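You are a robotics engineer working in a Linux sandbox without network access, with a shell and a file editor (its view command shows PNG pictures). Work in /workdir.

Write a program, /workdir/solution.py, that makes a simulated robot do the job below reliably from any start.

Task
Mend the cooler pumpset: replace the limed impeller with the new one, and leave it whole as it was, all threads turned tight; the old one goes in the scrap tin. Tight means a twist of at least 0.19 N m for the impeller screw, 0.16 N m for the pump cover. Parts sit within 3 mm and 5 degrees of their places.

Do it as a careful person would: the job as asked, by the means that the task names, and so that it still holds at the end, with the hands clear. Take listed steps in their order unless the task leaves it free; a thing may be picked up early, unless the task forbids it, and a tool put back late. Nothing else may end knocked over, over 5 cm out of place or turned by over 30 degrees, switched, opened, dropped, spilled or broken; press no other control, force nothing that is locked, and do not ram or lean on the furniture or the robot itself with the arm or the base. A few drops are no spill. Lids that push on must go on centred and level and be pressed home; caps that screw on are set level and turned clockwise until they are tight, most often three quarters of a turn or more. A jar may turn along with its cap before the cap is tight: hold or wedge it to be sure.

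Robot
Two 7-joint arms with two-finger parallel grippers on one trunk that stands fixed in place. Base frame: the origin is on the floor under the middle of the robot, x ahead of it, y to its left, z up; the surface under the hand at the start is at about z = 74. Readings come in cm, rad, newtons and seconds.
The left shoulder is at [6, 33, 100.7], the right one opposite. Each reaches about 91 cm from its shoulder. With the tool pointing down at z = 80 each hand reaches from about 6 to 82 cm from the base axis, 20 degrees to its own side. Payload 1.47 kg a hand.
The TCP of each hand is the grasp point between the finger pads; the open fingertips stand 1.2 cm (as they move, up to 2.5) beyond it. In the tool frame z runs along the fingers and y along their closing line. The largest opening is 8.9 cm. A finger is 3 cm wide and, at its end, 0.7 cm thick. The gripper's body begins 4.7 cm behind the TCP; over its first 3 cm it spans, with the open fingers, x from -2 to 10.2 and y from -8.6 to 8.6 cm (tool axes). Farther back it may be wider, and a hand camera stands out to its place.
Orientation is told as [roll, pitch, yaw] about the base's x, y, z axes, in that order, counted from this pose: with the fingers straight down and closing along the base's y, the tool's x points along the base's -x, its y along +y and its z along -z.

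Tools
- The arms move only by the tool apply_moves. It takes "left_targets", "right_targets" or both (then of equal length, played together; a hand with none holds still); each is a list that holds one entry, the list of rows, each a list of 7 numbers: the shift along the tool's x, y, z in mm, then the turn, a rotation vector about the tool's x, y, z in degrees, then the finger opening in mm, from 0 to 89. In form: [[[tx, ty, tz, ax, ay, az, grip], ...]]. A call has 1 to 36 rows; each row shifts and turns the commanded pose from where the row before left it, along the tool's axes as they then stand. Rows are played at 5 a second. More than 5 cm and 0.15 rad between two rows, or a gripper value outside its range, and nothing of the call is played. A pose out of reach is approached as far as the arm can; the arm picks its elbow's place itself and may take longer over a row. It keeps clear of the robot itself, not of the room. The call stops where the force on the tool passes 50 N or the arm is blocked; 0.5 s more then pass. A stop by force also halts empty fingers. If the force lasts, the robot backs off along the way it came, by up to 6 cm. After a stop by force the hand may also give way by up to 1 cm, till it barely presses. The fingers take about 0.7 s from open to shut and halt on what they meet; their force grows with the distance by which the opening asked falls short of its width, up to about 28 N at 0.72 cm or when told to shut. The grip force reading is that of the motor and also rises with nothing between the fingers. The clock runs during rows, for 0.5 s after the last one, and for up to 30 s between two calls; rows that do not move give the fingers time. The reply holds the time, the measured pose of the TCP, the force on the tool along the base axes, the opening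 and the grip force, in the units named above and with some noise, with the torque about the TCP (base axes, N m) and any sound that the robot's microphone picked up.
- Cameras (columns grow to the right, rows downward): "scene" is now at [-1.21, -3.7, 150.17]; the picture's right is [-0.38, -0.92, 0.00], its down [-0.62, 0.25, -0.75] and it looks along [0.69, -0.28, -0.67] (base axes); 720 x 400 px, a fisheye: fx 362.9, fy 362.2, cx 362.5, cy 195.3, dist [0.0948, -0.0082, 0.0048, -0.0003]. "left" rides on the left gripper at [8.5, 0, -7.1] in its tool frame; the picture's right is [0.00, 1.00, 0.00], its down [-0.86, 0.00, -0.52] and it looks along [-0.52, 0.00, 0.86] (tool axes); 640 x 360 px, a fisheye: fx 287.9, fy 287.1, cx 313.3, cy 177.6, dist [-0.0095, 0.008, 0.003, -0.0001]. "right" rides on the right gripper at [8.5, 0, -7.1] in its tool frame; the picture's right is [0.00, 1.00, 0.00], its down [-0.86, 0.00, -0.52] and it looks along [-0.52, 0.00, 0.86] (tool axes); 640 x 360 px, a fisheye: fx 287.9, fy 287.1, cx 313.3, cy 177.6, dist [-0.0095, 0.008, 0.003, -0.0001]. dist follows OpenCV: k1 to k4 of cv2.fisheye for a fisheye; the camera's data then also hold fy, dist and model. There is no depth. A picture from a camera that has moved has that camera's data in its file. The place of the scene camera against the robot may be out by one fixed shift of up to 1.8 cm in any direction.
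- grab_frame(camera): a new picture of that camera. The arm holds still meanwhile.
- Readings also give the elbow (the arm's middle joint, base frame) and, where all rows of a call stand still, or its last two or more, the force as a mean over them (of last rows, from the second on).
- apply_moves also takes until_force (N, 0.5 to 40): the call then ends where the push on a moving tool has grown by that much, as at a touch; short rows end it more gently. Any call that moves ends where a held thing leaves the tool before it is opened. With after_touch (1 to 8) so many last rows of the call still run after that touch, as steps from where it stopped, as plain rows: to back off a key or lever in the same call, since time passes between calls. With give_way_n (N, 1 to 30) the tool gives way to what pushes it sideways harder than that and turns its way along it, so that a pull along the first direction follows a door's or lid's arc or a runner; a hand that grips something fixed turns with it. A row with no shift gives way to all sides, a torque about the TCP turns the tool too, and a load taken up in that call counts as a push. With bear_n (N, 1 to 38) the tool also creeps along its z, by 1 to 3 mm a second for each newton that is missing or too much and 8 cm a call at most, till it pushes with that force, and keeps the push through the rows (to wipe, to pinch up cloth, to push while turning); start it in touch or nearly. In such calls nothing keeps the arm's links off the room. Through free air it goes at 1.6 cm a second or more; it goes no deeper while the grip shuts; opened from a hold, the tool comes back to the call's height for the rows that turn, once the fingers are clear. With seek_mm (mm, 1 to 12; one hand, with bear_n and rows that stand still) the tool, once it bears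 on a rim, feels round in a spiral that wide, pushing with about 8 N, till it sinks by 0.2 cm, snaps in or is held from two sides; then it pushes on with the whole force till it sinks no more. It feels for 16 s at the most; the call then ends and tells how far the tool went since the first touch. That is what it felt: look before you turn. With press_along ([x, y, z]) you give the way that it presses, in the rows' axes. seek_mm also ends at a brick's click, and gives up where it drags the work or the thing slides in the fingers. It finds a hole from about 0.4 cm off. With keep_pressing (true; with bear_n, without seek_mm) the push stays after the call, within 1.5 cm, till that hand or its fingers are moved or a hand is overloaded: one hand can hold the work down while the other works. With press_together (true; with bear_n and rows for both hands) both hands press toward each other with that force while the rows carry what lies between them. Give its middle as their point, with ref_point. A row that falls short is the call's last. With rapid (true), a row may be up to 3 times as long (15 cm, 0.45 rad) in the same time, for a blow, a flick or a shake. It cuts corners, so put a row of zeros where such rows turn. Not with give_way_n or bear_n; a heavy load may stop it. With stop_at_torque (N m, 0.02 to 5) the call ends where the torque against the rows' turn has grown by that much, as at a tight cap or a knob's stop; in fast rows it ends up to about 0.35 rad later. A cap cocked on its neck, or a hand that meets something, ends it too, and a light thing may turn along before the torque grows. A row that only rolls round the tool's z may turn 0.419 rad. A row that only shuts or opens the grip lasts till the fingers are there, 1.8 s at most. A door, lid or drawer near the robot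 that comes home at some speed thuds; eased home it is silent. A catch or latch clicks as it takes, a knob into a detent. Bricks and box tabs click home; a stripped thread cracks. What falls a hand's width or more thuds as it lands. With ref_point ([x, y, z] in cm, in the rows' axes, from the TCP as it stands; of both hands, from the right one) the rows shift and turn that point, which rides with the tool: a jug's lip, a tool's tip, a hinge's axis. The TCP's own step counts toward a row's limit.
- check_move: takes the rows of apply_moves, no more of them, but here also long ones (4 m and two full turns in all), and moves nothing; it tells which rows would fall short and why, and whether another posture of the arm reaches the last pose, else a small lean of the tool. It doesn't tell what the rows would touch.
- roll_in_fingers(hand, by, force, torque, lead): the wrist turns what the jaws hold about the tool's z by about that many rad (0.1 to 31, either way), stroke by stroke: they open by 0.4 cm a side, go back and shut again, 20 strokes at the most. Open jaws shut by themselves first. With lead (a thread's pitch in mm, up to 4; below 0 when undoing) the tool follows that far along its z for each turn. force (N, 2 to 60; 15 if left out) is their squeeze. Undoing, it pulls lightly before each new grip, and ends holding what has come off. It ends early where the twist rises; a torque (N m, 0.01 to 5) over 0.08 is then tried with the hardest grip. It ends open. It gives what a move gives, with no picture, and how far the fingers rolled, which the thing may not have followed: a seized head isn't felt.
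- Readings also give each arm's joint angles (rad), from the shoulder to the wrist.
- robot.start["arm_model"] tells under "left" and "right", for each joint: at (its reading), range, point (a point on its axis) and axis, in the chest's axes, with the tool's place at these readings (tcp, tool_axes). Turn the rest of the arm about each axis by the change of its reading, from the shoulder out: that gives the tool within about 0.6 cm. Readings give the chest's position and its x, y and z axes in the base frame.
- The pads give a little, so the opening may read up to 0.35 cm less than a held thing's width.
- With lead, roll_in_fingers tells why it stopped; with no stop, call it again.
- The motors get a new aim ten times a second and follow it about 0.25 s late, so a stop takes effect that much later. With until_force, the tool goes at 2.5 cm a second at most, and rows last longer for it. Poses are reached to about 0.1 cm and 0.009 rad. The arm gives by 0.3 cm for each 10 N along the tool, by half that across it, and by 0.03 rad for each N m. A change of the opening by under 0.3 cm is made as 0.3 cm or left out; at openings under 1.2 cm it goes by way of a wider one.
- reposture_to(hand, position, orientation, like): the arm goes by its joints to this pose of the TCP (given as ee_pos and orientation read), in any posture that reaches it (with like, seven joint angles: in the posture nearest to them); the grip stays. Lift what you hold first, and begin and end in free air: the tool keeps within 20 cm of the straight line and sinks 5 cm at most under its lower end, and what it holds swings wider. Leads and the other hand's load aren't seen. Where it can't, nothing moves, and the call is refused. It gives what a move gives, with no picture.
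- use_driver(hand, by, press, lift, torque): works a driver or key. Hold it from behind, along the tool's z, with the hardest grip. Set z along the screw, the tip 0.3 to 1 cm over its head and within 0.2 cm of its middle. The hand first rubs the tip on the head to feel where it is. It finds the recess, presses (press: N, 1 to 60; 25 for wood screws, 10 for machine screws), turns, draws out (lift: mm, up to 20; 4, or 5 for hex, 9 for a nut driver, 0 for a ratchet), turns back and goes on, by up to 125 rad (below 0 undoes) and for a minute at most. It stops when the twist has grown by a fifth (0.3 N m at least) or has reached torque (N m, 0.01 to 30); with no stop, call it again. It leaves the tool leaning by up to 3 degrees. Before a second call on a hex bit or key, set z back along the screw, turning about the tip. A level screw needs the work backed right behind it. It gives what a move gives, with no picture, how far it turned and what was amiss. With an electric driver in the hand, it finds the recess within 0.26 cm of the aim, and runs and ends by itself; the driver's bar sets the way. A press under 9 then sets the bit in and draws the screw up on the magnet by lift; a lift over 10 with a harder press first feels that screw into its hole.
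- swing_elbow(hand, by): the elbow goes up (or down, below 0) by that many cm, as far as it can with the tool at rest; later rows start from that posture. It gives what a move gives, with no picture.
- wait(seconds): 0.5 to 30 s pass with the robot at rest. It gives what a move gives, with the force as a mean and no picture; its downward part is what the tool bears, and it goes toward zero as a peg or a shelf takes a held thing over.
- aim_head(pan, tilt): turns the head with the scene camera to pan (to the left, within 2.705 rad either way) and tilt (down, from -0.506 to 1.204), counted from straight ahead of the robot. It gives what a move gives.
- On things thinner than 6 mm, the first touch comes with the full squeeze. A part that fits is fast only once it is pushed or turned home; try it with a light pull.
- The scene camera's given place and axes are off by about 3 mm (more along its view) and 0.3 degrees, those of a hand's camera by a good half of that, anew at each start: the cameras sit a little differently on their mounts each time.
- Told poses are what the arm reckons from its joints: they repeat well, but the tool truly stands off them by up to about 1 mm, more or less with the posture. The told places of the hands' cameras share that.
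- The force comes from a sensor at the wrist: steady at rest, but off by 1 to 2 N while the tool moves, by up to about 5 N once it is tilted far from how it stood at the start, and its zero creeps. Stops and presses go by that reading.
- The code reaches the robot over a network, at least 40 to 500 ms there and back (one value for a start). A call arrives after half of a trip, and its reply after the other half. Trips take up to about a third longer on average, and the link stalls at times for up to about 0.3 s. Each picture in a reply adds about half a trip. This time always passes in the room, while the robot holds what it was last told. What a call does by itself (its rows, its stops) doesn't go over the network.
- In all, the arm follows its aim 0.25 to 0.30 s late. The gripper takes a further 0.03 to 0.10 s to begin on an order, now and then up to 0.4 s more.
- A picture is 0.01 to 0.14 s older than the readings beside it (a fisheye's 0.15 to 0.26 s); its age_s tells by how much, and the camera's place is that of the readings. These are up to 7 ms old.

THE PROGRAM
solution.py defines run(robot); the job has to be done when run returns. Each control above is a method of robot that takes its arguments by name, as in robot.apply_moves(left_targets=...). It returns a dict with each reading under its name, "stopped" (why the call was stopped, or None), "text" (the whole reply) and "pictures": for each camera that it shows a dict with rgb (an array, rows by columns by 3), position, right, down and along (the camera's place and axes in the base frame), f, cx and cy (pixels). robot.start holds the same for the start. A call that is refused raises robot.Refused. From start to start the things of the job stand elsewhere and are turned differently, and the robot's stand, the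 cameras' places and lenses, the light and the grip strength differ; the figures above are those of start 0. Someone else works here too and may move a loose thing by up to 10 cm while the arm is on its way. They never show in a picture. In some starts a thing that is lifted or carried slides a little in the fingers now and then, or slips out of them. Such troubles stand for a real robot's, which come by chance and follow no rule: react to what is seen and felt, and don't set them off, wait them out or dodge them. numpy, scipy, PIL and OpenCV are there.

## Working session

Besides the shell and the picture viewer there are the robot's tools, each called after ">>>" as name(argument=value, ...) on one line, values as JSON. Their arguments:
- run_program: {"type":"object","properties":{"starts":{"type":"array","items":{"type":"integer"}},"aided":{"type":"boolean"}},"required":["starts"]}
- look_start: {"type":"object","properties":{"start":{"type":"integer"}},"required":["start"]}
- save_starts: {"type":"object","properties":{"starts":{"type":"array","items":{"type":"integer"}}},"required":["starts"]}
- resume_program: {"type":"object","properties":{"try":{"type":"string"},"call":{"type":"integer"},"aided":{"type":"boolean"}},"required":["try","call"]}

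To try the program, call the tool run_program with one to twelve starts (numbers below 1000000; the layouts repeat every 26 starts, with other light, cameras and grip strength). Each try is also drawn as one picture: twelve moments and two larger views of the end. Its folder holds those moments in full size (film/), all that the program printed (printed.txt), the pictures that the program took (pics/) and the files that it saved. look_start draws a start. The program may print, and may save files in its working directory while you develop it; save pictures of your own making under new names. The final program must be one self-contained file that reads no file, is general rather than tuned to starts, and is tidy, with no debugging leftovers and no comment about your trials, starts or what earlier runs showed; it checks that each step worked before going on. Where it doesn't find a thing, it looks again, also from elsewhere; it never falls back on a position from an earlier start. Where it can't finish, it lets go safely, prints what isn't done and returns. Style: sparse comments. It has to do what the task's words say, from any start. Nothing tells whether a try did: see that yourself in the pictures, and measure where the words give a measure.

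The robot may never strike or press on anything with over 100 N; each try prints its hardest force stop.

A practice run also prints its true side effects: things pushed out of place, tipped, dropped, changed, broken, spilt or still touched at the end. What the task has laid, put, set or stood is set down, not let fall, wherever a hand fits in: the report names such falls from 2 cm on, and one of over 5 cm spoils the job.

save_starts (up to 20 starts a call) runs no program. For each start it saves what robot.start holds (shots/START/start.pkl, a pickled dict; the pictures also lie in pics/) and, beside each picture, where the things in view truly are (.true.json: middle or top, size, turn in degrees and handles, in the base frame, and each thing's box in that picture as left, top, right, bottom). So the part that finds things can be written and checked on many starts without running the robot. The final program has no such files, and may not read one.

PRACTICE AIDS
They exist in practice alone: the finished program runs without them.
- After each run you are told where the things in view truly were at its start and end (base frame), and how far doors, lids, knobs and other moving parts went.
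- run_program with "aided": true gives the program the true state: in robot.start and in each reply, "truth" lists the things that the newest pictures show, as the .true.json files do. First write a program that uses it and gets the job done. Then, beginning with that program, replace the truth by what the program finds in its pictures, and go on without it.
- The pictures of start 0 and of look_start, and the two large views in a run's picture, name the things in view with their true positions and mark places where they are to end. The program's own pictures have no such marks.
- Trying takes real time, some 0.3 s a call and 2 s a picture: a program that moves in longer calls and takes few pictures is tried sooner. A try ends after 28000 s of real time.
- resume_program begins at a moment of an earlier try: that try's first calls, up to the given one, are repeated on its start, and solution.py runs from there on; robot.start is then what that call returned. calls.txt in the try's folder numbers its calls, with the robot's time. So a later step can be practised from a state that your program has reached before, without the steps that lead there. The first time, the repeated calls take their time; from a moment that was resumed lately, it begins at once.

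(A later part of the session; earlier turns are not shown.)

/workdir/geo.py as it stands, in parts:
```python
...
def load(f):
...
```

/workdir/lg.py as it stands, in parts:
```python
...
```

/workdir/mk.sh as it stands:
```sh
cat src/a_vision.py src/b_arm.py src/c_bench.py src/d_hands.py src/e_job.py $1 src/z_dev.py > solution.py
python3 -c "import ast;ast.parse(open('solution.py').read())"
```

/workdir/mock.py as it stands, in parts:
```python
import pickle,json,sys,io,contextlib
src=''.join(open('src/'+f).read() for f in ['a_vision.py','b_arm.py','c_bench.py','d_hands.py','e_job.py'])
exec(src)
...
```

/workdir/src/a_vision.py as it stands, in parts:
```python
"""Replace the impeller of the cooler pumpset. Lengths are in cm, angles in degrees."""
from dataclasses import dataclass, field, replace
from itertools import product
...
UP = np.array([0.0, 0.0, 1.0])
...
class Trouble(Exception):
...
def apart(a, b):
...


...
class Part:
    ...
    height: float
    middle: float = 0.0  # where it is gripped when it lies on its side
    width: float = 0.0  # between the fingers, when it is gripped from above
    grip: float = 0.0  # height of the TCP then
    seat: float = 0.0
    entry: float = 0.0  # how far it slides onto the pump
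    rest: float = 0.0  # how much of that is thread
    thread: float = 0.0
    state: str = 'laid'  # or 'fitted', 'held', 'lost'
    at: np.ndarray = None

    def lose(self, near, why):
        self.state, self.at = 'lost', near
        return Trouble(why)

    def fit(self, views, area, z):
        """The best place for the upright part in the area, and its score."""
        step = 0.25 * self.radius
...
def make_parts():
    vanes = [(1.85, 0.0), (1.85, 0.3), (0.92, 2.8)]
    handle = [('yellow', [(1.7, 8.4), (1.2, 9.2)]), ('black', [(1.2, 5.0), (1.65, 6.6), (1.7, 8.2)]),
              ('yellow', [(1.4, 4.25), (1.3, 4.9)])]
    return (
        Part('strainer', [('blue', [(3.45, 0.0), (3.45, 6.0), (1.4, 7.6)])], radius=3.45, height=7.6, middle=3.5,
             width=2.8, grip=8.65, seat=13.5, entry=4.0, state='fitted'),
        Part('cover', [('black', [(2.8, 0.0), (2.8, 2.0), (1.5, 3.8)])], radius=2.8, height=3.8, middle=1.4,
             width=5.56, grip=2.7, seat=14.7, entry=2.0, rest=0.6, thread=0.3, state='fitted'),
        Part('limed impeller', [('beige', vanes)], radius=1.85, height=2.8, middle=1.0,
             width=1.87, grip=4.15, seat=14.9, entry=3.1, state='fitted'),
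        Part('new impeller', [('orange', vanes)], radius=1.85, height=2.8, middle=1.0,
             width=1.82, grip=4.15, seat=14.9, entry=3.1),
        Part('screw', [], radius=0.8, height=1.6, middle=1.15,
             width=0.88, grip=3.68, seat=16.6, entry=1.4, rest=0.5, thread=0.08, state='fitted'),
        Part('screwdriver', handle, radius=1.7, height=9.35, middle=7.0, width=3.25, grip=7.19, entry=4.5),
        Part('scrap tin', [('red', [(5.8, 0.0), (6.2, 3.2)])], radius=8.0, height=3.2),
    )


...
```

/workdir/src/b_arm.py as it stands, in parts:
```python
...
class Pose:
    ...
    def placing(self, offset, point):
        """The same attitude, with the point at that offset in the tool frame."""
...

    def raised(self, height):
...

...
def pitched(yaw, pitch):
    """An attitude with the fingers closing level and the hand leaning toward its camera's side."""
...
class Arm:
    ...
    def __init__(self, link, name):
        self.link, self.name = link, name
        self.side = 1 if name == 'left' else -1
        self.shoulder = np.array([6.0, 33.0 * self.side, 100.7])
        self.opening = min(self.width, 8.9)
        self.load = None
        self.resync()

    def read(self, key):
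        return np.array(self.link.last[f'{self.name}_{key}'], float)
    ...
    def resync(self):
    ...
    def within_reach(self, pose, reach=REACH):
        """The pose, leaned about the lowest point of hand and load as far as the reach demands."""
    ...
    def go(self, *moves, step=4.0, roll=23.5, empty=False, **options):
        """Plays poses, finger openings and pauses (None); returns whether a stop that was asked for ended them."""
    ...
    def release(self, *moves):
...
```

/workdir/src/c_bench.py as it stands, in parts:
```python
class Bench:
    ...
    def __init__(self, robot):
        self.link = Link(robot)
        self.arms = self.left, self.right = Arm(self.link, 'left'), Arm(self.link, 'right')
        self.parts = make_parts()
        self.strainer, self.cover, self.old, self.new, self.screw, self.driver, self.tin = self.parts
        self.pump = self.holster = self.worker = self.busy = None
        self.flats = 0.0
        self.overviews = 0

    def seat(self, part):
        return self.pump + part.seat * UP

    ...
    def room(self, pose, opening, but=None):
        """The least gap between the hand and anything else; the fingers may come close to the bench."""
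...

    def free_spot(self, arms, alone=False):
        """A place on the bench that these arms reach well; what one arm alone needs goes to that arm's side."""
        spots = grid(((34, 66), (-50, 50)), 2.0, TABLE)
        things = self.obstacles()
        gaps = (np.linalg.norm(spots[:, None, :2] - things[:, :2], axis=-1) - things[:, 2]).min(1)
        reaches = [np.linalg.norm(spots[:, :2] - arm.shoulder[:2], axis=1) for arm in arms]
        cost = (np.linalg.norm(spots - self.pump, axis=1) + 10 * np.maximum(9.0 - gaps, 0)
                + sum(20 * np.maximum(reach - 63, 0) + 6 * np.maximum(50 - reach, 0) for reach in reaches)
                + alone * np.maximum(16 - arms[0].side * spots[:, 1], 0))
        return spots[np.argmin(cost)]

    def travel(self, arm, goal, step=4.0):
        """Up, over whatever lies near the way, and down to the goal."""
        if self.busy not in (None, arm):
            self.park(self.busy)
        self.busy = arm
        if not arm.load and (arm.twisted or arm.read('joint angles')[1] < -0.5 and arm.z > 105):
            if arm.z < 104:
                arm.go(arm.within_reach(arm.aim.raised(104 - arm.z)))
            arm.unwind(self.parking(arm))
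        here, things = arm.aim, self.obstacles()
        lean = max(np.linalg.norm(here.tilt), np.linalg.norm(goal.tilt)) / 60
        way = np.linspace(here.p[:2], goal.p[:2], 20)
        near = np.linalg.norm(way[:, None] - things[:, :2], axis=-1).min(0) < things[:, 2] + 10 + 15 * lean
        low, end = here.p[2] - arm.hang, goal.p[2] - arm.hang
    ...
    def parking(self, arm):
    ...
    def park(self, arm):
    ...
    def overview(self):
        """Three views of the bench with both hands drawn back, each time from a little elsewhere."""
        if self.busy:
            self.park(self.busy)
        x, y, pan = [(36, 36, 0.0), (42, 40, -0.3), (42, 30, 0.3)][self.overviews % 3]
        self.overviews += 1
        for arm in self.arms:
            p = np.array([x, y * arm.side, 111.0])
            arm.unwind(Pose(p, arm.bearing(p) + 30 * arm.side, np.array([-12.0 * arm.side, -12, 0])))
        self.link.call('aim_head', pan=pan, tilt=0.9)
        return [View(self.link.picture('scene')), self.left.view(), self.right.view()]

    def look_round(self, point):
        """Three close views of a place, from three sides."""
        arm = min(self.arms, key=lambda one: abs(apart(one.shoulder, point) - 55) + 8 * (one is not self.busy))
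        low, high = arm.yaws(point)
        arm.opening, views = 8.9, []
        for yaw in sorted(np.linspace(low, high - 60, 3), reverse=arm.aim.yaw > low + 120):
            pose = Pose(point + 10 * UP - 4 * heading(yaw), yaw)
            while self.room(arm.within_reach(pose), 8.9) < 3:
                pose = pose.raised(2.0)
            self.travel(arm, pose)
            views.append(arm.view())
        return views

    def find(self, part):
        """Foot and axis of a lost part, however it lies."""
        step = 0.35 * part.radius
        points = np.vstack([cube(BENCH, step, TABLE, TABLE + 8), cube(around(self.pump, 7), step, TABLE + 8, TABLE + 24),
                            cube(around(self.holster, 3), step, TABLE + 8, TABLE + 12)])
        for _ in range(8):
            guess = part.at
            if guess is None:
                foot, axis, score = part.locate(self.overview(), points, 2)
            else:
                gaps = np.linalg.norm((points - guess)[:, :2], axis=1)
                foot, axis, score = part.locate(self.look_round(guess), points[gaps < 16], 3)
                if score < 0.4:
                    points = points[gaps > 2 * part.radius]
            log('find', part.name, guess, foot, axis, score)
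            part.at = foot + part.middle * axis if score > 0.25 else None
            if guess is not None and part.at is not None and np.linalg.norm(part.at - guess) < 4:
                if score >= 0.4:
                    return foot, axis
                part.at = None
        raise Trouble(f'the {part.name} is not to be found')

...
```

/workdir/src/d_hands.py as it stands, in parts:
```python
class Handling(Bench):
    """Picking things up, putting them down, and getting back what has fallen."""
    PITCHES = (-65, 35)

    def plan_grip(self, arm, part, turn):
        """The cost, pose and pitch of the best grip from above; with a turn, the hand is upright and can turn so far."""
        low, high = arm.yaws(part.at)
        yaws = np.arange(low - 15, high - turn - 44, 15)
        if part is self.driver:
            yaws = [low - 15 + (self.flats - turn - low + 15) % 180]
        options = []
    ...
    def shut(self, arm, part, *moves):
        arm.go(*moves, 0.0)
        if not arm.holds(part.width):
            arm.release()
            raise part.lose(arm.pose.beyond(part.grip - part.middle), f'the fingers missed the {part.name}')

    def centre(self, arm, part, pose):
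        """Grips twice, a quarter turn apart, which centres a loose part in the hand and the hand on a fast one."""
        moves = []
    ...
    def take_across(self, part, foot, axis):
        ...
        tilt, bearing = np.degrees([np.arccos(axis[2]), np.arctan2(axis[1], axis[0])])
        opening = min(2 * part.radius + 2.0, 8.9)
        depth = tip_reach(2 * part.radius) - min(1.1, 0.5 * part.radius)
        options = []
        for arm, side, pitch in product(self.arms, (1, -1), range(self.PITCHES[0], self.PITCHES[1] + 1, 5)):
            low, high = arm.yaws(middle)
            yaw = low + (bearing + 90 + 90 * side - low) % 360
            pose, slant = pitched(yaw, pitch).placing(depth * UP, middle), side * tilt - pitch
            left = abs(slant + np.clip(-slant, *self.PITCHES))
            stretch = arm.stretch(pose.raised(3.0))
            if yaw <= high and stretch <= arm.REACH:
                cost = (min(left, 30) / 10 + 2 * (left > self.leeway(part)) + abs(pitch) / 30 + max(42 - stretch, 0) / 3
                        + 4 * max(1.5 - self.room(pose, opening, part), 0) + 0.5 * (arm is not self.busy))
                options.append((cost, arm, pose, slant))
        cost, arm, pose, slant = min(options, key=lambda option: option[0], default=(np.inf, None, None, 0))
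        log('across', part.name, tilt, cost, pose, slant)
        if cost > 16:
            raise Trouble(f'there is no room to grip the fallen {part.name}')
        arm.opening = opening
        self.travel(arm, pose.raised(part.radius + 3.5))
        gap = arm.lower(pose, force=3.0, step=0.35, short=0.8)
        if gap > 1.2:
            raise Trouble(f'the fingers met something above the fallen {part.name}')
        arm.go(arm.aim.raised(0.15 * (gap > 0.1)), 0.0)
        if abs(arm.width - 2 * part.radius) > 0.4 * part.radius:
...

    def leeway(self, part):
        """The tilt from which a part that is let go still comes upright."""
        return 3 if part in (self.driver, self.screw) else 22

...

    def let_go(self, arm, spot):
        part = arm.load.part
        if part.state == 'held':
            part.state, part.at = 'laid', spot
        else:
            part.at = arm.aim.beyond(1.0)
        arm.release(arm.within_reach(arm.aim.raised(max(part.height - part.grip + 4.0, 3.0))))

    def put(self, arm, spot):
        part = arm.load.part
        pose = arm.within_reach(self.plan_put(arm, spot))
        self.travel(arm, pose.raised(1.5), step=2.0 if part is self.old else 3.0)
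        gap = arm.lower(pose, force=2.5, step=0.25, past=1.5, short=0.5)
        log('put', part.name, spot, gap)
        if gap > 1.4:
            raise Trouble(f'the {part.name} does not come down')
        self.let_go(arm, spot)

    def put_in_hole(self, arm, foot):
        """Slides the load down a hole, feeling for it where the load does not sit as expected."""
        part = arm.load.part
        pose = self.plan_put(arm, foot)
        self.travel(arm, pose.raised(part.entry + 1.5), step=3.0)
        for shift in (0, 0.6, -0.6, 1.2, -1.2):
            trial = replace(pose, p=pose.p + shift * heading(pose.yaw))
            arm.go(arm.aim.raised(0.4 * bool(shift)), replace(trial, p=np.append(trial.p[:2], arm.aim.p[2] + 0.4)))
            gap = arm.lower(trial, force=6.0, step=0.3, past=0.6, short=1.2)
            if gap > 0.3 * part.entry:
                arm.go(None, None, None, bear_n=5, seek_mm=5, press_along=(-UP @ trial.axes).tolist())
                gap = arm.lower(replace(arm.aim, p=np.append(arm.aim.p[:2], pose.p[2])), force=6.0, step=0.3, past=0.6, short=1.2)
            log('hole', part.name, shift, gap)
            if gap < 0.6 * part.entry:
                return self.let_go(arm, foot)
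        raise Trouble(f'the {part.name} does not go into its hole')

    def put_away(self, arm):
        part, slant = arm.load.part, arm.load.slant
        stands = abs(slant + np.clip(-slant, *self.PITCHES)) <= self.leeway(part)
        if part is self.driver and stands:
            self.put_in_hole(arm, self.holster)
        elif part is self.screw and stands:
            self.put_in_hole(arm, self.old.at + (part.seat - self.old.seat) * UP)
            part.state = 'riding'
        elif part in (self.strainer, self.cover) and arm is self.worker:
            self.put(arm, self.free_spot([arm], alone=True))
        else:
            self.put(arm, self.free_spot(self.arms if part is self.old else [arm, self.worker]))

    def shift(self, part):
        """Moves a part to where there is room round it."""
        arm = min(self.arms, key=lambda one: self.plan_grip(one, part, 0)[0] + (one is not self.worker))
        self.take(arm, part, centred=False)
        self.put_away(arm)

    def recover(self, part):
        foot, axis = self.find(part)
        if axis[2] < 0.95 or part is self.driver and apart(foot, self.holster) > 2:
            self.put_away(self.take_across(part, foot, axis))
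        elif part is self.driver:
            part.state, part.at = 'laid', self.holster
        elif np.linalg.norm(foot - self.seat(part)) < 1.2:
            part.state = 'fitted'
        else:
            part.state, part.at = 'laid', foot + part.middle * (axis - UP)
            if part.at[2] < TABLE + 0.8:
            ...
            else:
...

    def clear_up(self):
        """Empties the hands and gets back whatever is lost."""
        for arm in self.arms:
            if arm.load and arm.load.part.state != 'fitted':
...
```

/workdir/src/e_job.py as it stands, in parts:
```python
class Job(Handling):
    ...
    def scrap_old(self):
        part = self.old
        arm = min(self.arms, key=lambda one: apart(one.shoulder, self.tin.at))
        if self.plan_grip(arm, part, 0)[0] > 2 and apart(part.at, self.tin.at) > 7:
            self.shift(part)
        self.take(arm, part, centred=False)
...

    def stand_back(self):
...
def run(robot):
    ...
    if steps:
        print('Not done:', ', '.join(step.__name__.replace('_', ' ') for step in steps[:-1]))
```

```bash
cd /workdir && python3 lg.py 020_start4 "DROP new" 75 | cut -c1-200
```

```text
 >> DROP new impeller
31 t71.8 R r6 [58.54 -44.88 85.83] [ -0.3 84.9 167.7] F [0.2 0.5 1.6] Tz -0.18 w 4.8 heard: thud
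 T new impeller [75.4 -58.1 75.4] tilt 112 yaw -104.0 
32 t78.8 R r32 [59.44 -40.97 85.92] [ -0.1 0.3 -103. ] F [0.1 -0.3 0.0] Tz 0.0 w 8.88 
33 grab_frame {camera: right}
34 t81.6 R r10 [61.49 -47.61 85.98] [ -0.3 0.1 137.2] F [0.0 -0.3 0.1] Tz 0.0 w 8.88 
35 grab_frame {camera: right}
36 t84.3 R r10 [54.77 -46.12 85.94] [ 0. 0. 17.2] F [-0.2 0.0 0.1] Tz 0.0 w 8.88 
37 grab_frame {camera: right}
 >> find new impeller [ 58.58 -44.95 76. ] None None 0.0
38 t87.3 R r11 [54.99 -53.96 101.95] [ 0. 0.2 36.8] F [-0.4 -0.4 -0.1] Tz 0.0 w 8.88 
39 t92.9 L reposture_to [42.05 40.05 111.04] [-16.7 -1.3 41.1] F [0.1 -0.6 0.4] Tz 0.03 w 4.32 
40 t99.1 R reposture_to [41.98 -39.97 111.03] [ 17.1 -1.3 -41.2] F [-0.1 -0.3 0.3] Tz -0.01 w 8.88 
41 t100.3 R aim_head {pan: -0.3 tilt: 0.9} [41.99 -39.98 111.03] [ 17.1 -1.3 -41.2] F [-0.2 -0.1 0.2] Tz -0.02 w 8.88 
42 grab_frame {camera: scene}
43 grab_frame {camera: left}
44 grab_frame {camera: right}
 >> find new impeller None [ 74.89 -58.36 74.95] [-0.34 0.17 0.93] 0.67
45 t105.6 R reposture_to [55.05 -54.02 101.95] [ -0.1 -0.1 156.9] F [0.0 -0.2 0.2] Tz -0.01 w 8.88 
46 t108.9 R r13 [75.71 -54.48 85.99] [ 4.2 0.1 -110.1] F [0.0 -0.2 0.1] Tz -0.01 w 8.88 
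47 grab_frame {camera: right}
48 t111.8 R r11 [76.59 -61.1 85.85] [ -5.3 9.8 129.1] F [-0.3 -0.3 0.1] Tz 0.0 w 8.88 
49 grab_frame {camera: right}
50 t115.0 R r12 [70.62 -58.85 85.88] [ 0.1 -0.1 9.9] F [-0.1 -0.2 0.2] Tz 0.0 w 8.88 
51 grab_frame {camera: right}
 >> find new impeller [ 74.56 -58.19 75.88] [ 74.16 -58.07 75.66] [ 0.88 -0.23 -0.42] 0.75
 >> across new impeller 114.61 5.17 Pose(p=array([ 74.92 -58.27 76.73]) yaw=np.float64(-194.675019586536) tilt=array([-1.27 -4.84 0. ])) 119.61
52 t119.1 R r12 [74.93 -58.32 82.09] [ -0.2 4.9 165.2] F [-0.3 -0.5 0.1] Tz 0.01 w 5.69 
53 t122.9 R r16 {uf: 3.0} [74.89 -58.31 76.74] [ -0.2 4.8 165.2] F [0.0 0.0 0.1] Tz -0.01 w 5.69 
54 t124.1 R r2 [74.9 -58.32 76.79] [ -0.2 4.9 165.2] F [-0.3 -0.2 0.3] Tz -0.01 w 3.67 
 T new impeller [75.4 -58.3 75.4] tilt 113 yaw -102.0 rel [ 0.36 -0.14 1.43]
55 t132.0 R r36 [50.24 5.86 91.53] [ -0.2 29.8 165. ] F [-0.2 -0.1 0.2] Tz -0.03 w 3.67 
 T new impeller [51.1 5.7 90.5] tilt 88 yaw -103.0 rel [ 0.25 -0.06 1.33]
56 t133.8 R r6 [50.33 5.8 78.63] [ -0.1 29.8 165.1] F [0.0 0.1 0.7] Tz -0.04 w 3.67 
 T new impeller [51.2 5.7 77.6] tilt 88 yaw -103.0 rel [ 0.24 -0.12 1.32]
57 t136.2 R r12 {uf: 2.5} [50.36 5.86 76.93] [ -0.1 29.8 165.1] F [0.1 0.2 0.8] Tz -0.05 w 3.67 @ 9: TOUCH
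 T new impeller [51.3 5.7 75.9] tilt 88 yaw -103.0 rel [ 0.31 -0.08 1.37]
 >> put new impeller [50. 6. 74.] -0.27
58 t137.7 R r3 [50.28 5.79 79.87] [ -0.1 29.7 165.1] F [0.0 0.3 0.7] Tz -0.06 w 5.23 
 T new impeller [51.9 5.6 75.4] tilt 112 yaw -102.0 rel [-0.81 -0.22 4.68]
59 t144.3 R r30 [49.44 1.95 86.06] [-0.3 0.1 71. ] F [-0.2 -0.4 0.4] Tz 0.0 w 8.83 
60 grab_frame {camera: right}
61 t148.7 R r18 [54.7 6.5 94.07] [ 0. -0.1 -169.2] F [-0.4 -0.5 0.3] Tz 0.0 w 8.83 
62 grab_frame {camera: right}
63 t153.0 R r18 [48.1 8.78 86.04] [ 0.1 -0.1 -49. ] F [-0.4 -0.3 0.1] Tz 0.0 w 8.83 
64 grab_frame {camera: right}
 >> find new impeller [50.73 5.79 76.06] [50.72 5.6 75.62] [ 0.91 -0.21 -0.37] 0.71
 >> across new impeller 111.56 5.0 Pose(p=array([51.63 5.39 76.74]) yaw=np.float64(-13.097250442942823) tilt=array([0. 0. 0.])) -111.56
65 t158.0 R r17 [51.64 5.33 82.12] [ 0. -0.1 -13.1] F [-0.1 -0.3 0.0] Tz -0.01 w 5.64 
66 t161.8 R r16 {uf: 3.0} [51.66 5.35 76.83] [ -0.1 -0.1 -13.1] F [-0.4 -0.2 0.2] Tz -0.01 w 5.64 
67 t163.3 R r2 [51.68 5.34 76.86] [ 0. -0.1 -13.1] F [-0.4 -0.4 0.3] Tz 0.0 w 3.67 
 T new impeller [51.9 5.4 75.4] tilt 113 yaw -100.0 rel [-0.2 0.11 1.46]
68 t168.9 R r25 [50.3 5.72 78.83] [ 0.2 -21.5 -33.3] F [-0.3 -0.3 0.6] Tz 0.0 w 3.67 
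 T new impeller [50.9 5.4 77.6] tilt 91 yaw -121.0 rel [-0.18 0.06 1.39]
69 t171.5 R r12 {uf: 2.5} [50.37 5.75 77.03] [ 0.2 -21.5 -33.4] F [-0.2 0.1 1.1] Tz -0.02 w 3.67 @ 10: TOUCH
 T new impeller [51.0 5.5 75.8] tilt 91 yaw -121.0 rel [-0.17 0.13 1.39]
 >> put new impeller [50. 6. 74.] -0.34
70 t172.9 R r3 [50.33 5.77 80.04] [ 0.2 -21.4 -33.4] F [-0.3 -0.1 0.2] Tz -0.01 w 5.23 
 T new impeller [51.7 5.1 75.4] tilt 112 yaw -120.0 rel [0.28 0.18 4.87]
71 t177.4 R r19 [48.05 8.5 86.03] [ 0.1 -0.3 -49.2] F [-0.4 -0.3 0.5] Tz -0.01 w 8.83 
72 grab_frame {camera: right}
73 t181.7 R r18 [54.62 6.24 94.1] [ 0.1 -0.1 -169.1] F [-0.3 -0.3 0.1] Tz 0.0 w 8.83 
74 grab_frame {camera: right}
75 t186.1 R r18 [49.38 1.72 86.09] [ 0. 0.1 71. ] F [-0.4 -0.5 0.0] Tz -0.01 w 8.83 
76 grab_frame {camera: right}
 >> find new impeller [50.69 5.54 76.1 ] [50.73 5.49 75.62] [ 0.76 -0.49 -0.43] 0.7
 >> across new impeller 115.24 5.0 Pose(p=array([51.49 5.01 76.68]) yaw=np.float64(-32.57094825993573) tilt=array([0. 0. 0.])) -115.24
77 t193.1 R r27 [51.48 4.98 81.97] [ -0.1 0. -32.8] F [-0.2 -0.5 0.1] Tz -0.01 w 5.64 
78 t196.9 R r16 {uf: 3.0} [51.51 5.02 76.74] [ -0.2 0. -32.8] F [-0.3 -0.5 0.0] Tz 0.0 w 5.64 
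79 t198.4 R r2 [51.51 5.01 76.77] [ -0.1 0. -32.8] F [-0.4 -0.3 0.0] Tz -0.01 w 3.67 
 T new impeller [51.7 5.0 75.4] tilt 112 yaw -119.0 rel [-0.17 0.1 1.37]
80 t203.6 R r23 [50.32 5.75 78.73] [ 0. -25.1 -33.4] F [-0.1 0.0 0.6] Tz -0.02 w 3.67 
 T new impeller [51.0 5.5 77.6] tilt 87 yaw -120.0 rel [-0.16 0.17 1.32]
81 t206.1 R r12 {uf: 2.5} [50.39 5.82 77.03] [ 0. -25.2 -33.4] F [0.0 -0.3 0.8] Tz -0.02 w 3.67 @ 9: TOUCH
```

```bash
cd /workdir && python3 -c "
import json,glob,collections
D=collections.defaultdict(list)
for s in range(26):
    T={}
    for f in glob.glob(f'shots/{s}/pics/*.true.json'):
        for t in json.load(open(f))['things']: T[t['name']]=t
    for n,t in T.items(): D[n].append((s,t.get('centre',t.get('top')),t.get('size')))
for n,v in D.items():
    print(n,len(v),v[0][2], [(s,int(c[0]),int(c[1])) for s,c,_ in v] if n not in('pump cover','pump strainer','new impeller','stubby screwdriver','impeller screw','limed impeller','kpump scrap') else '')
"; grep -h "T \(oil\|leaf\)" runs/020_start*/log.txt | sort | uniq -c | sort -rn | head -20
```

```text
new impeller 26 [3.7, 3.7, 2.8] 
pump cover 26 [5.6, 5.6, 3.8] 
pump strainer 26 [6.9, 6.9, 7.6] 
kpump scrap 26 [12.4, 9.4] 
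scrap tin 3 [13.0, 10.0, 3.2] [(3, 58, 20), (15, 60, 8), (16, 63, 30)]
      2         T oil can [101.0, -42.0, 83.3] tilt 0 yaw 70.0 
      1         T oil can [106.0, -57.0, 83.3] tilt 0 yaw 70.0 
      1         T oil can [101.0, -52.0, 83.3] tilt 0 yaw 70.0 
      1         T oil can [101.0, -47.0, 83.3] tilt 0 yaw 70.0 
      1         T oil can [101.0, -37.0, 83.3] tilt 0 yaw 70.0 
      1         T leaflet [96.4, 23.6, 87.3] tilt 0 yaw -85.0 
      1         T leaflet [96.3, 19.2, 87.3] tilt 0 yaw -97.0 
      1         T leaflet [96.0, 19.2, 87.3] tilt 0 yaw -86.0 
      1         T leaflet [93.5, 27.4, 87.3] tilt 0 yaw -75.0 
      1         T leaflet [93.1, 15.3, 87.3] tilt 0 yaw -77.0 
      1         T leaflet [91.9, 32.5, 87.3] tilt 0 yaw -100.0 
```

```bash
cd /workdir && cat mont.py | head -30; ls runs/020_start4/pics | head -30; python3 mont.py v/a.png 1 2 0 runs/020_start4/pics/*_scene.png 2>&1 | tail -1
```

```text
import sys,cv2,numpy as np
# usage: mont.py out scale cols rot(0/1) files[:x0,y0,x1,y1]...
out,sc,cols,rot=sys.argv[1],float(sys.argv[2]),int(sys.argv[3]),int(sys.argv[4])
ims=[]
for a in sys.argv[5:]:
    f,_,c=a.partition(':')
    im=cv2.imread(f)
    if c:
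        x0,y0,x1,y1=map(int,c.split(',')); im=im[y0:y1,x0:x1]
    if rot: im=im[::-1,::-1]
    im=cv2.resize(im,None,fx=sc,fy=sc,interpolation=cv2.INTER_CUBIC)
    cv2.putText(im,f.split('/')[-1][:-4],(4,14),0,0.5,(0,255,255),1)
    ims.append(im)
h=max(i.shape[0] for i in ims); w=max(i.shape[1] for i in ims)
rows=-(-len(ims)//cols)
W=np.zeros((rows*h,cols*w,3),np.uint8)
for k,i in enumerate(ims): W[k//cols*h:k//cols*h+i.shape[0],k%cols*w:k%cols*w+i.shape[1]]=i
cv2.imwrite(out,W)
000_left.json
000_left.png
000_right.json
000_right.png
000_scene.json
000_scene.png
005_scene.json
005_scene.png
006_left.json
006_left.png
007_right.json
007_right.png
011_left.json
011_left.png
028_right.json
028_right.png
030_right.json
030_right.png
033_right.json
033_right.png
043_right.json
043_right.png
045_right.json
045_right.png
048_right.json
048_right.png
055_scene.json
055_scene.png
056_left.json
056_left.png
```

View /workdir/v/a.png

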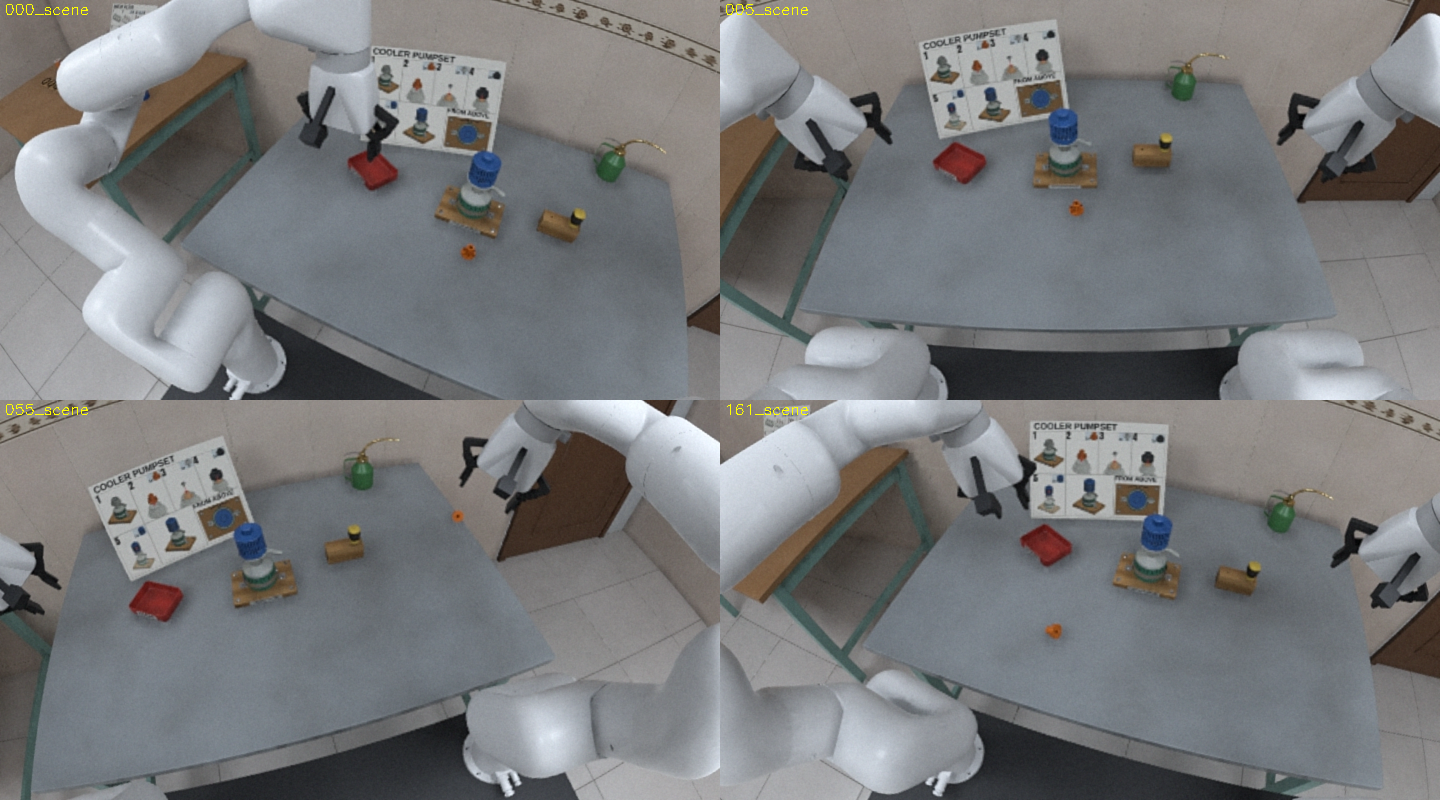

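```bash
cd /workdir && cp -r src src_020 && python3 - <<'EOF'
import re
def sub(f,a,b,n=1):
    s=open(f).read()
    assert s.count(a)>=1,(f,a)
    if n==1: assert s.count(a)==1,(f,a,s.count(a))
    open(f,'w').write(s.replace(a,b))
A,B,C,D,E=['src/'+x for x in('a_vision.py','b_arm.py','c_bench.py','d_hands.py','e_job.py')]
sub(A,"""    state: str = 'laid'  # or 'fitted', 'held', 'lost'
""","""    least: float = 0.45  # the score from which it counts as found
    state: str = 'laid'  # or 'fitted', 'held', 'riding', 'lost', 'scrapped'
""")
sub(A,"middle=7.0, width=3.25, grip=7.19, entry=4.5),","middle=7.0, width=3.25, grip=7.19, entry=4.5,\n             least=0.28),")
sub(B,"""        self.load = None
        self.resync()

    def read""","""        self.load, self.parked = None, False
        self.resync()

    def read""")
sub(C,"self.pump = self.holster = self.worker = self.busy = None","self.pump = self.holster = self.worker = None")
sub(C,'''    def free_spot(self, arms, alone=False):
        """A place on the bench that these arms reach well; what one arm alone needs goes to that arm's side."""
''','''    def free_spot(self, arms, gap=9.0, alone=False):
        """A place on the bench that these arms reach well; what one arm alone needs goes to that arm's side."""
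''')
sub(C,"10 * np.maximum(9.0 - gaps, 0)","10 * np.maximum(gap - gaps, 0)")
sub(C,"""                + sum(20 * np.maximum(reach - 63, 0) + 6 * np.maximum(50 - reach, 0) for reach in reaches)""",
"""                + sum(20 * np.maximum(reach - 72 + gap, 0) + 6 * np.maximum(50 - reach, 0) for reach in reaches)""")
sub(C,'''        """Up, over whatever lies near the way, and down to the goal."""
        if self.busy not in (None, arm):
            self.park(self.busy)
        self.busy = arm
''','''        """Goes to the goal with the other arm out of the way."""
        self.park(self.left if arm is self.right else self.right)
        self.cross(arm, goal, step)

    def cross(self, arm, goal, step=4.0):
        """Up, over whatever lies near the way, and down to the goal."""
        arm.parked = False
''')
sub(C,'''        self.busy = None
        pose = self.parking(arm)
        low, high = arm.yaws(pose.p)
        self.travel(arm, replace(pose, yaw=np.clip(arm.aim.yaw, low + 30, high - 60)))
        self.busy = None
''','''        if not arm.parked:
            pose = self.parking(arm)
            low, high = arm.yaws(pose.p)
            self.cross(arm, replace(pose, yaw=np.clip(arm.aim.yaw, low + 30, high - 60)))
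            arm.parked = True
''')
sub(C,'''        if self.busy:
            self.park(self.busy)
        x, y, pan''','''        for arm in self.arms:
            if self.holster is not None and arm.z < 108:
                self.park(arm)
        x, y, pan''')
sub(C,'''np.array([-12.0 * arm.side, -12, 0])))
''','''np.array([-12.0 * arm.side, -12, 0])))
            arm.parked = False
''')
sub(C,"arm = min(self.arms, key=lambda one: abs(apart(one.shoulder, point) - 55) + 8 * (one is not self.busy))",
 "arm = min(self.arms, key=lambda one: abs(apart(one.shoulder, point) - 55) + 8 * one.parked - one.side * point[1] / 2)")
sub(C,'''                if score < 0.4:
                    points''','''                if score < part.least:
                    points''')
sub(C,"if score > 0.25 else None","if score > 0.55 * part.least else None")
sub(C,'''                if score >= 0.4:
                    return foot''','''                if score >= part.least:
                    return foot''')

sub(D,"PITCHES = (-65, 35)","PITCHES = (-65, 30)")
sub(D,'''            left = abs(slant + np.clip(-slant, *self.PITCHES))
            stretch = arm.stretch(pose.raised(3.0))
            if yaw <= high and stretch <= arm.REACH:
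                cost = (min(left, 30) / 10 + 2 * (left > self.leeway(part)) + abs(pitch) / 30 + max(42 - stretch, 0) / 3
                        + 4 * max(1.5 - self.room(pose, opening, part), 0) + 0.5 * (arm is not self.busy))
''','''            stretch = arm.stretch(pose.raised(3.0))
            if yaw <= high and stretch <= arm.REACH:
                cost = (self.tilt_left(slant) / 15 if self.rights(arm, part, slant) else 7.0) + abs(pitch) / 40
                cost += max(42 - stretch, 0) / 3 + 4 * max(1.5 - self.room(pose, opening, part), 0) + 0.5 * arm.parked
''')
sub(D,"if cost > 16:","if cost > 20:")
s=open(D).read()
i,j=s.index("    def leeway("),s.index("    def let_go(")
s=s[:i]+'''    def tilt_left(self, slant):
        return abs(slant + np.clip(-slant, *self.PITCHES))

    def rights(self, arm, part, slant):
        """Whether the hand can lean so far that the part goes into its hole, or comes upright when it is let go."""
        if part in (self.driver, self.screw):
            return self.tilt_left(slant) < 3 and (part is self.screw or arm is self.right)
        return self.tilt_left(slant) < 0.7 * np.degrees(np.arctan2(part.radius, part.middle))

    def plan_put(self, arm, spot, upright=True):
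        """The pose that stands the load on the spot, or lays it so that a leaning hand can come at it."""
        part, slant = arm.load.part, arm.load.slant
        pitch = np.clip((0 if upright else 90 if slant > 0 else -90) - slant, *self.PITCHES)
        foot = spot + part.radius * abs(np.sin(np.radians(slant + pitch))) * UP
        low, high = arm.yaws(spot)
        yaws = np.clip(arm.load.yaw + np.arange(-360, 361, 15), low - 15, high - 45)

        def cost(yaw, lean):
            pose = pitched(yaw, lean).placing(arm.load.foot, foot)
            return (2 * max(2.5 - self.room(pose, arm.width + 1.6, part), 0) + abs(yaw - arm.load.yaw) / 300
                    + abs(lean) / 60 * max(abs(arm.stretch(pose.raised(3.0)) - 53) - 8, 0))

        leans = [pitch] if upright else [pitch, pitch, *self.PITCHES]
        yaw = min(yaws, key=lambda one: sum(cost(one, lean) for lean in leans))
        return pitched(yaw, pitch).placing(arm.load.foot, foot)

'''+s[j:]
i,j=s.index("    def put_away("),s.index("    def shift(")
s=s[:i]+'''    def put_away(self, arm):
        part = arm.load.part
        upright = self.rights(arm, part, arm.load.slant)
        if part in (self.driver, self.screw):
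            hole = self.holster if part is self.driver else self.old.at + (part.seat - self.old.seat) * UP
            if upright and self.put_in_hole(arm, hole):
                return
            part.state, upright = 'lost', False
        if part is self.driver and arm is self.left:
            spot = self.free_spot(self.arms, gap=14.0)
        elif part.state == 'lost':
            spot = self.free_spot([arm], gap=18.0)
        elif part in (self.strainer, self.cover) and arm is self.worker:
            spot = self.free_spot([arm], alone=True)
        else:
            spot = self.free_spot(self.arms if part is self.old else [arm, self.worker])
        self.put(arm, spot, upright)

'''+s[j:]
open(D,'w').write(s)
sub(D,'''    def put(self, arm, spot):
        part = arm.load.part
        pose = arm.within_reach(self.plan_put(arm, spot))''','''    def put(self, arm, spot, upright=True):
        part = arm.load.part
        pose = arm.within_reach(self.plan_put(arm, spot, upright))''')
sub(D,'''"""Slides the load down a hole, feeling for it where the load does not sit as expected."""''','''"""Slides the load down a hole, feeling about for it if need be; returns whether it went in."""''')
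sub(D,'''                return self.let_go(arm, foot)
        raise Trouble(f'the {part.name} does not go into its hole')
''','''                self.let_go(arm, foot)
                part.state, part.at = 'laid' if part is self.driver else 'riding', foot
                return True
        return False
''')
sub(D,'''        if axis[2] < 0.95 or part is self.driver and apart(foot, self.holster) > 2:
''','''        if part is self.old and apart(part.at, self.tin.at) < 5.6 and self.screw.state == 'fitted':
            part.state = 'scrapped'
        elif axis[2] < 0.95 or part is self.driver and apart(foot, self.holster) > 2:
''')
sub(D,'''    def clear_up(self):
        """Empties the hands and gets back whatever is lost."""
        for arm in self.arms:''','''    def empty_hands(self):
        for arm in self.arms:''')
sub(D,'''                arm.release()
        for part in self.parts:''','''                arm.release()

    def clear_up(self):
        self.empty_hands()
        for part in self.parts:''')
sub(E,'''        part = self.old
        arm = min(self.arms, key=lambda one: apart(one.shoulder, self.tin.at))''','''        part = self.old
        if part.state == 'scrapped':
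            return
        arm = min(self.arms, key=lambda one: apart(one.shoulder, self.tin.at))''')
sub(E,'''        for arm in self.arms:
            if arm.opening == 0 and arm.width > 0.3:
                arm.release()
        if self.busy:
            self.park(self.busy)
''','''        self.empty_hands()
        for arm in self.arms:
            self.park(arm)
''')
sub(E,'''        print('Not done:', ', '.join(step.__name__.replace('_', ' ') for step in steps[:-1]))
''','''        print('Not done:', ', '.join(step.__name__.replace('_', ' ') for step in steps))
        if job.holster is not None:
            with suppress(Trouble):
                job.stand_back()
''')
sub(A,"from dataclasses","from contextlib import suppress\nfrom dataclasses")
EOF
grep -n "busy\|leeway" src/*.py; python3 mock.py
```

```text
0 [ 43 -19] [(56, -22), (50, -8), (44, 2)] t 522 calls 168 pics 13 stretch 63.56 j7 2.88 
1 [ 47 -23] [(58, -28), (50, -10), (50, 2)] t 526 calls 171 pics 13 stretch 61.77 j7 2.62 
2 [ 51 -17] [(50, -6), (56, -28), (50, 8)] t 524 calls 168 pics 13 stretch 64.28 j7 2.62 
3 [ 52 -19] [(50, -8), (56, -30), (50, 6)] t 521 calls 168 pics 13 stretch 63.56 j7 2.62 
4 [51  1] [(56, 22), (50, 12), (52, -10)] t 538 calls 171 pics 13 stretch 63.87 j7 2.88 
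5 [ 45 -19] [(56, -22), (50, -8), (48, 4)] t 521 calls 168 pics 13 stretch 63.56 j7 2.88 
6 [ 60 -24] [(50, -10), (56, -36), (52, 4)] t 537 calls 174 pics 13 stretch 61.77 j7 2.88 
7 [ 59 -23] [(50, -10), (56, -34), (52, 4), (40, 4)] t 553 calls 181 pics 14 stretch 61.77 j7 2.74 
8 [ 76 -12] [(56, -22), (50, -8), (50, 4), (46, 14)] t 540 calls 175 pics 14 stretch 64.38 j7 2.88 
9 [ 53 -20] [(50, -8), (58, -30), (50, 6)] t 526 calls 168 pics 13 stretch 64.40 j7 2.62 
10 [53 -7] [(54, 20), (50, 8), (44, -2)] t 534 calls 171 pics 13 stretch 63.87 j7 2.62 
11 [ 49 -18] [(58, -28), (50, -8), (52, 4)] t 527 calls 171 pics 13 stretch 61.77 j7 2.62 
12 [ 70 -17] [(56, -22), (50, -8), (50, 4), (46, 14)] t 540 calls 175 pics 14 stretch 63.56 j7 2.88 
13 [ 77 -19] [(58, -28), (50, -10), (52, 4), (40, 4)] t 547 calls 178 pics 14 stretch 64.39 j7 2.62 
14 [ 56 -22] [(50, -8), (56, -34), (48, 4)] t 523 calls 168 pics 13 stretch 63.56 j7 2.62 
15 [ 56 -28] [(50, -10), (58, -40), (44, 2)] t 529 calls 171 pics 13 stretch 61.77 j7 2.62 
16 [47 -6] [(50, 8), (54, 18), (54, 0), (50, -6), (54, 18)] t 572 calls 185 pics 15 stretch 63.87 j7 2.62 
17 [ 57 -18] [(58, -30), (54, -8), (56, 4), (62, -42)] t 548 calls 178 pics 14 stretch 64.38 j7 2.62 
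18 [ 51 -24] [(50, -8), (58, -16), (50, 6)] t 523 calls 168 pics 13 stretch 64.28 j7 2.62 
19 [ 54 -11] [(58, -28), (58, -42), (50, 0), (50, 12)] t 548 calls 178 pics 14 stretch 64.39 j7 2.89 
20 [50 -6] [(58, -18), (58, -32), (50, 4)] t 522 calls 168 pics 13 stretch 64.28 j7 2.62 
21 [ 70 -23] [(58, -28), (50, -10), (52, 4), (40, 4)] t 547 calls 178 pics 14 stretch 61.77 j7 2.62 
22 [ 72 -18] [(56, -22), (50, -8), (50, 4)] t 522 calls 168 pics 13 stretch 64.37 j7 2.88 
23 [ 71 -21] [(58, -28), (50, -10), (52, 4), (40, 4)] t 548 calls 178 pics 14 stretch 64.37 j7 2.62 
24 [ 38 -13] [(58, -18), (50, -8), (50, 4)] t 520 calls 168 pics 13 stretch 64.28 j7 2.62 
25 [50 -6] [(58, -28), (58, -42), (52, 4)] t 525 calls 171 pics 13 stretch 64.39 j7 2.62 
```

```bash
cd /workdir && sh mk.sh
```

```text
(no output)
```

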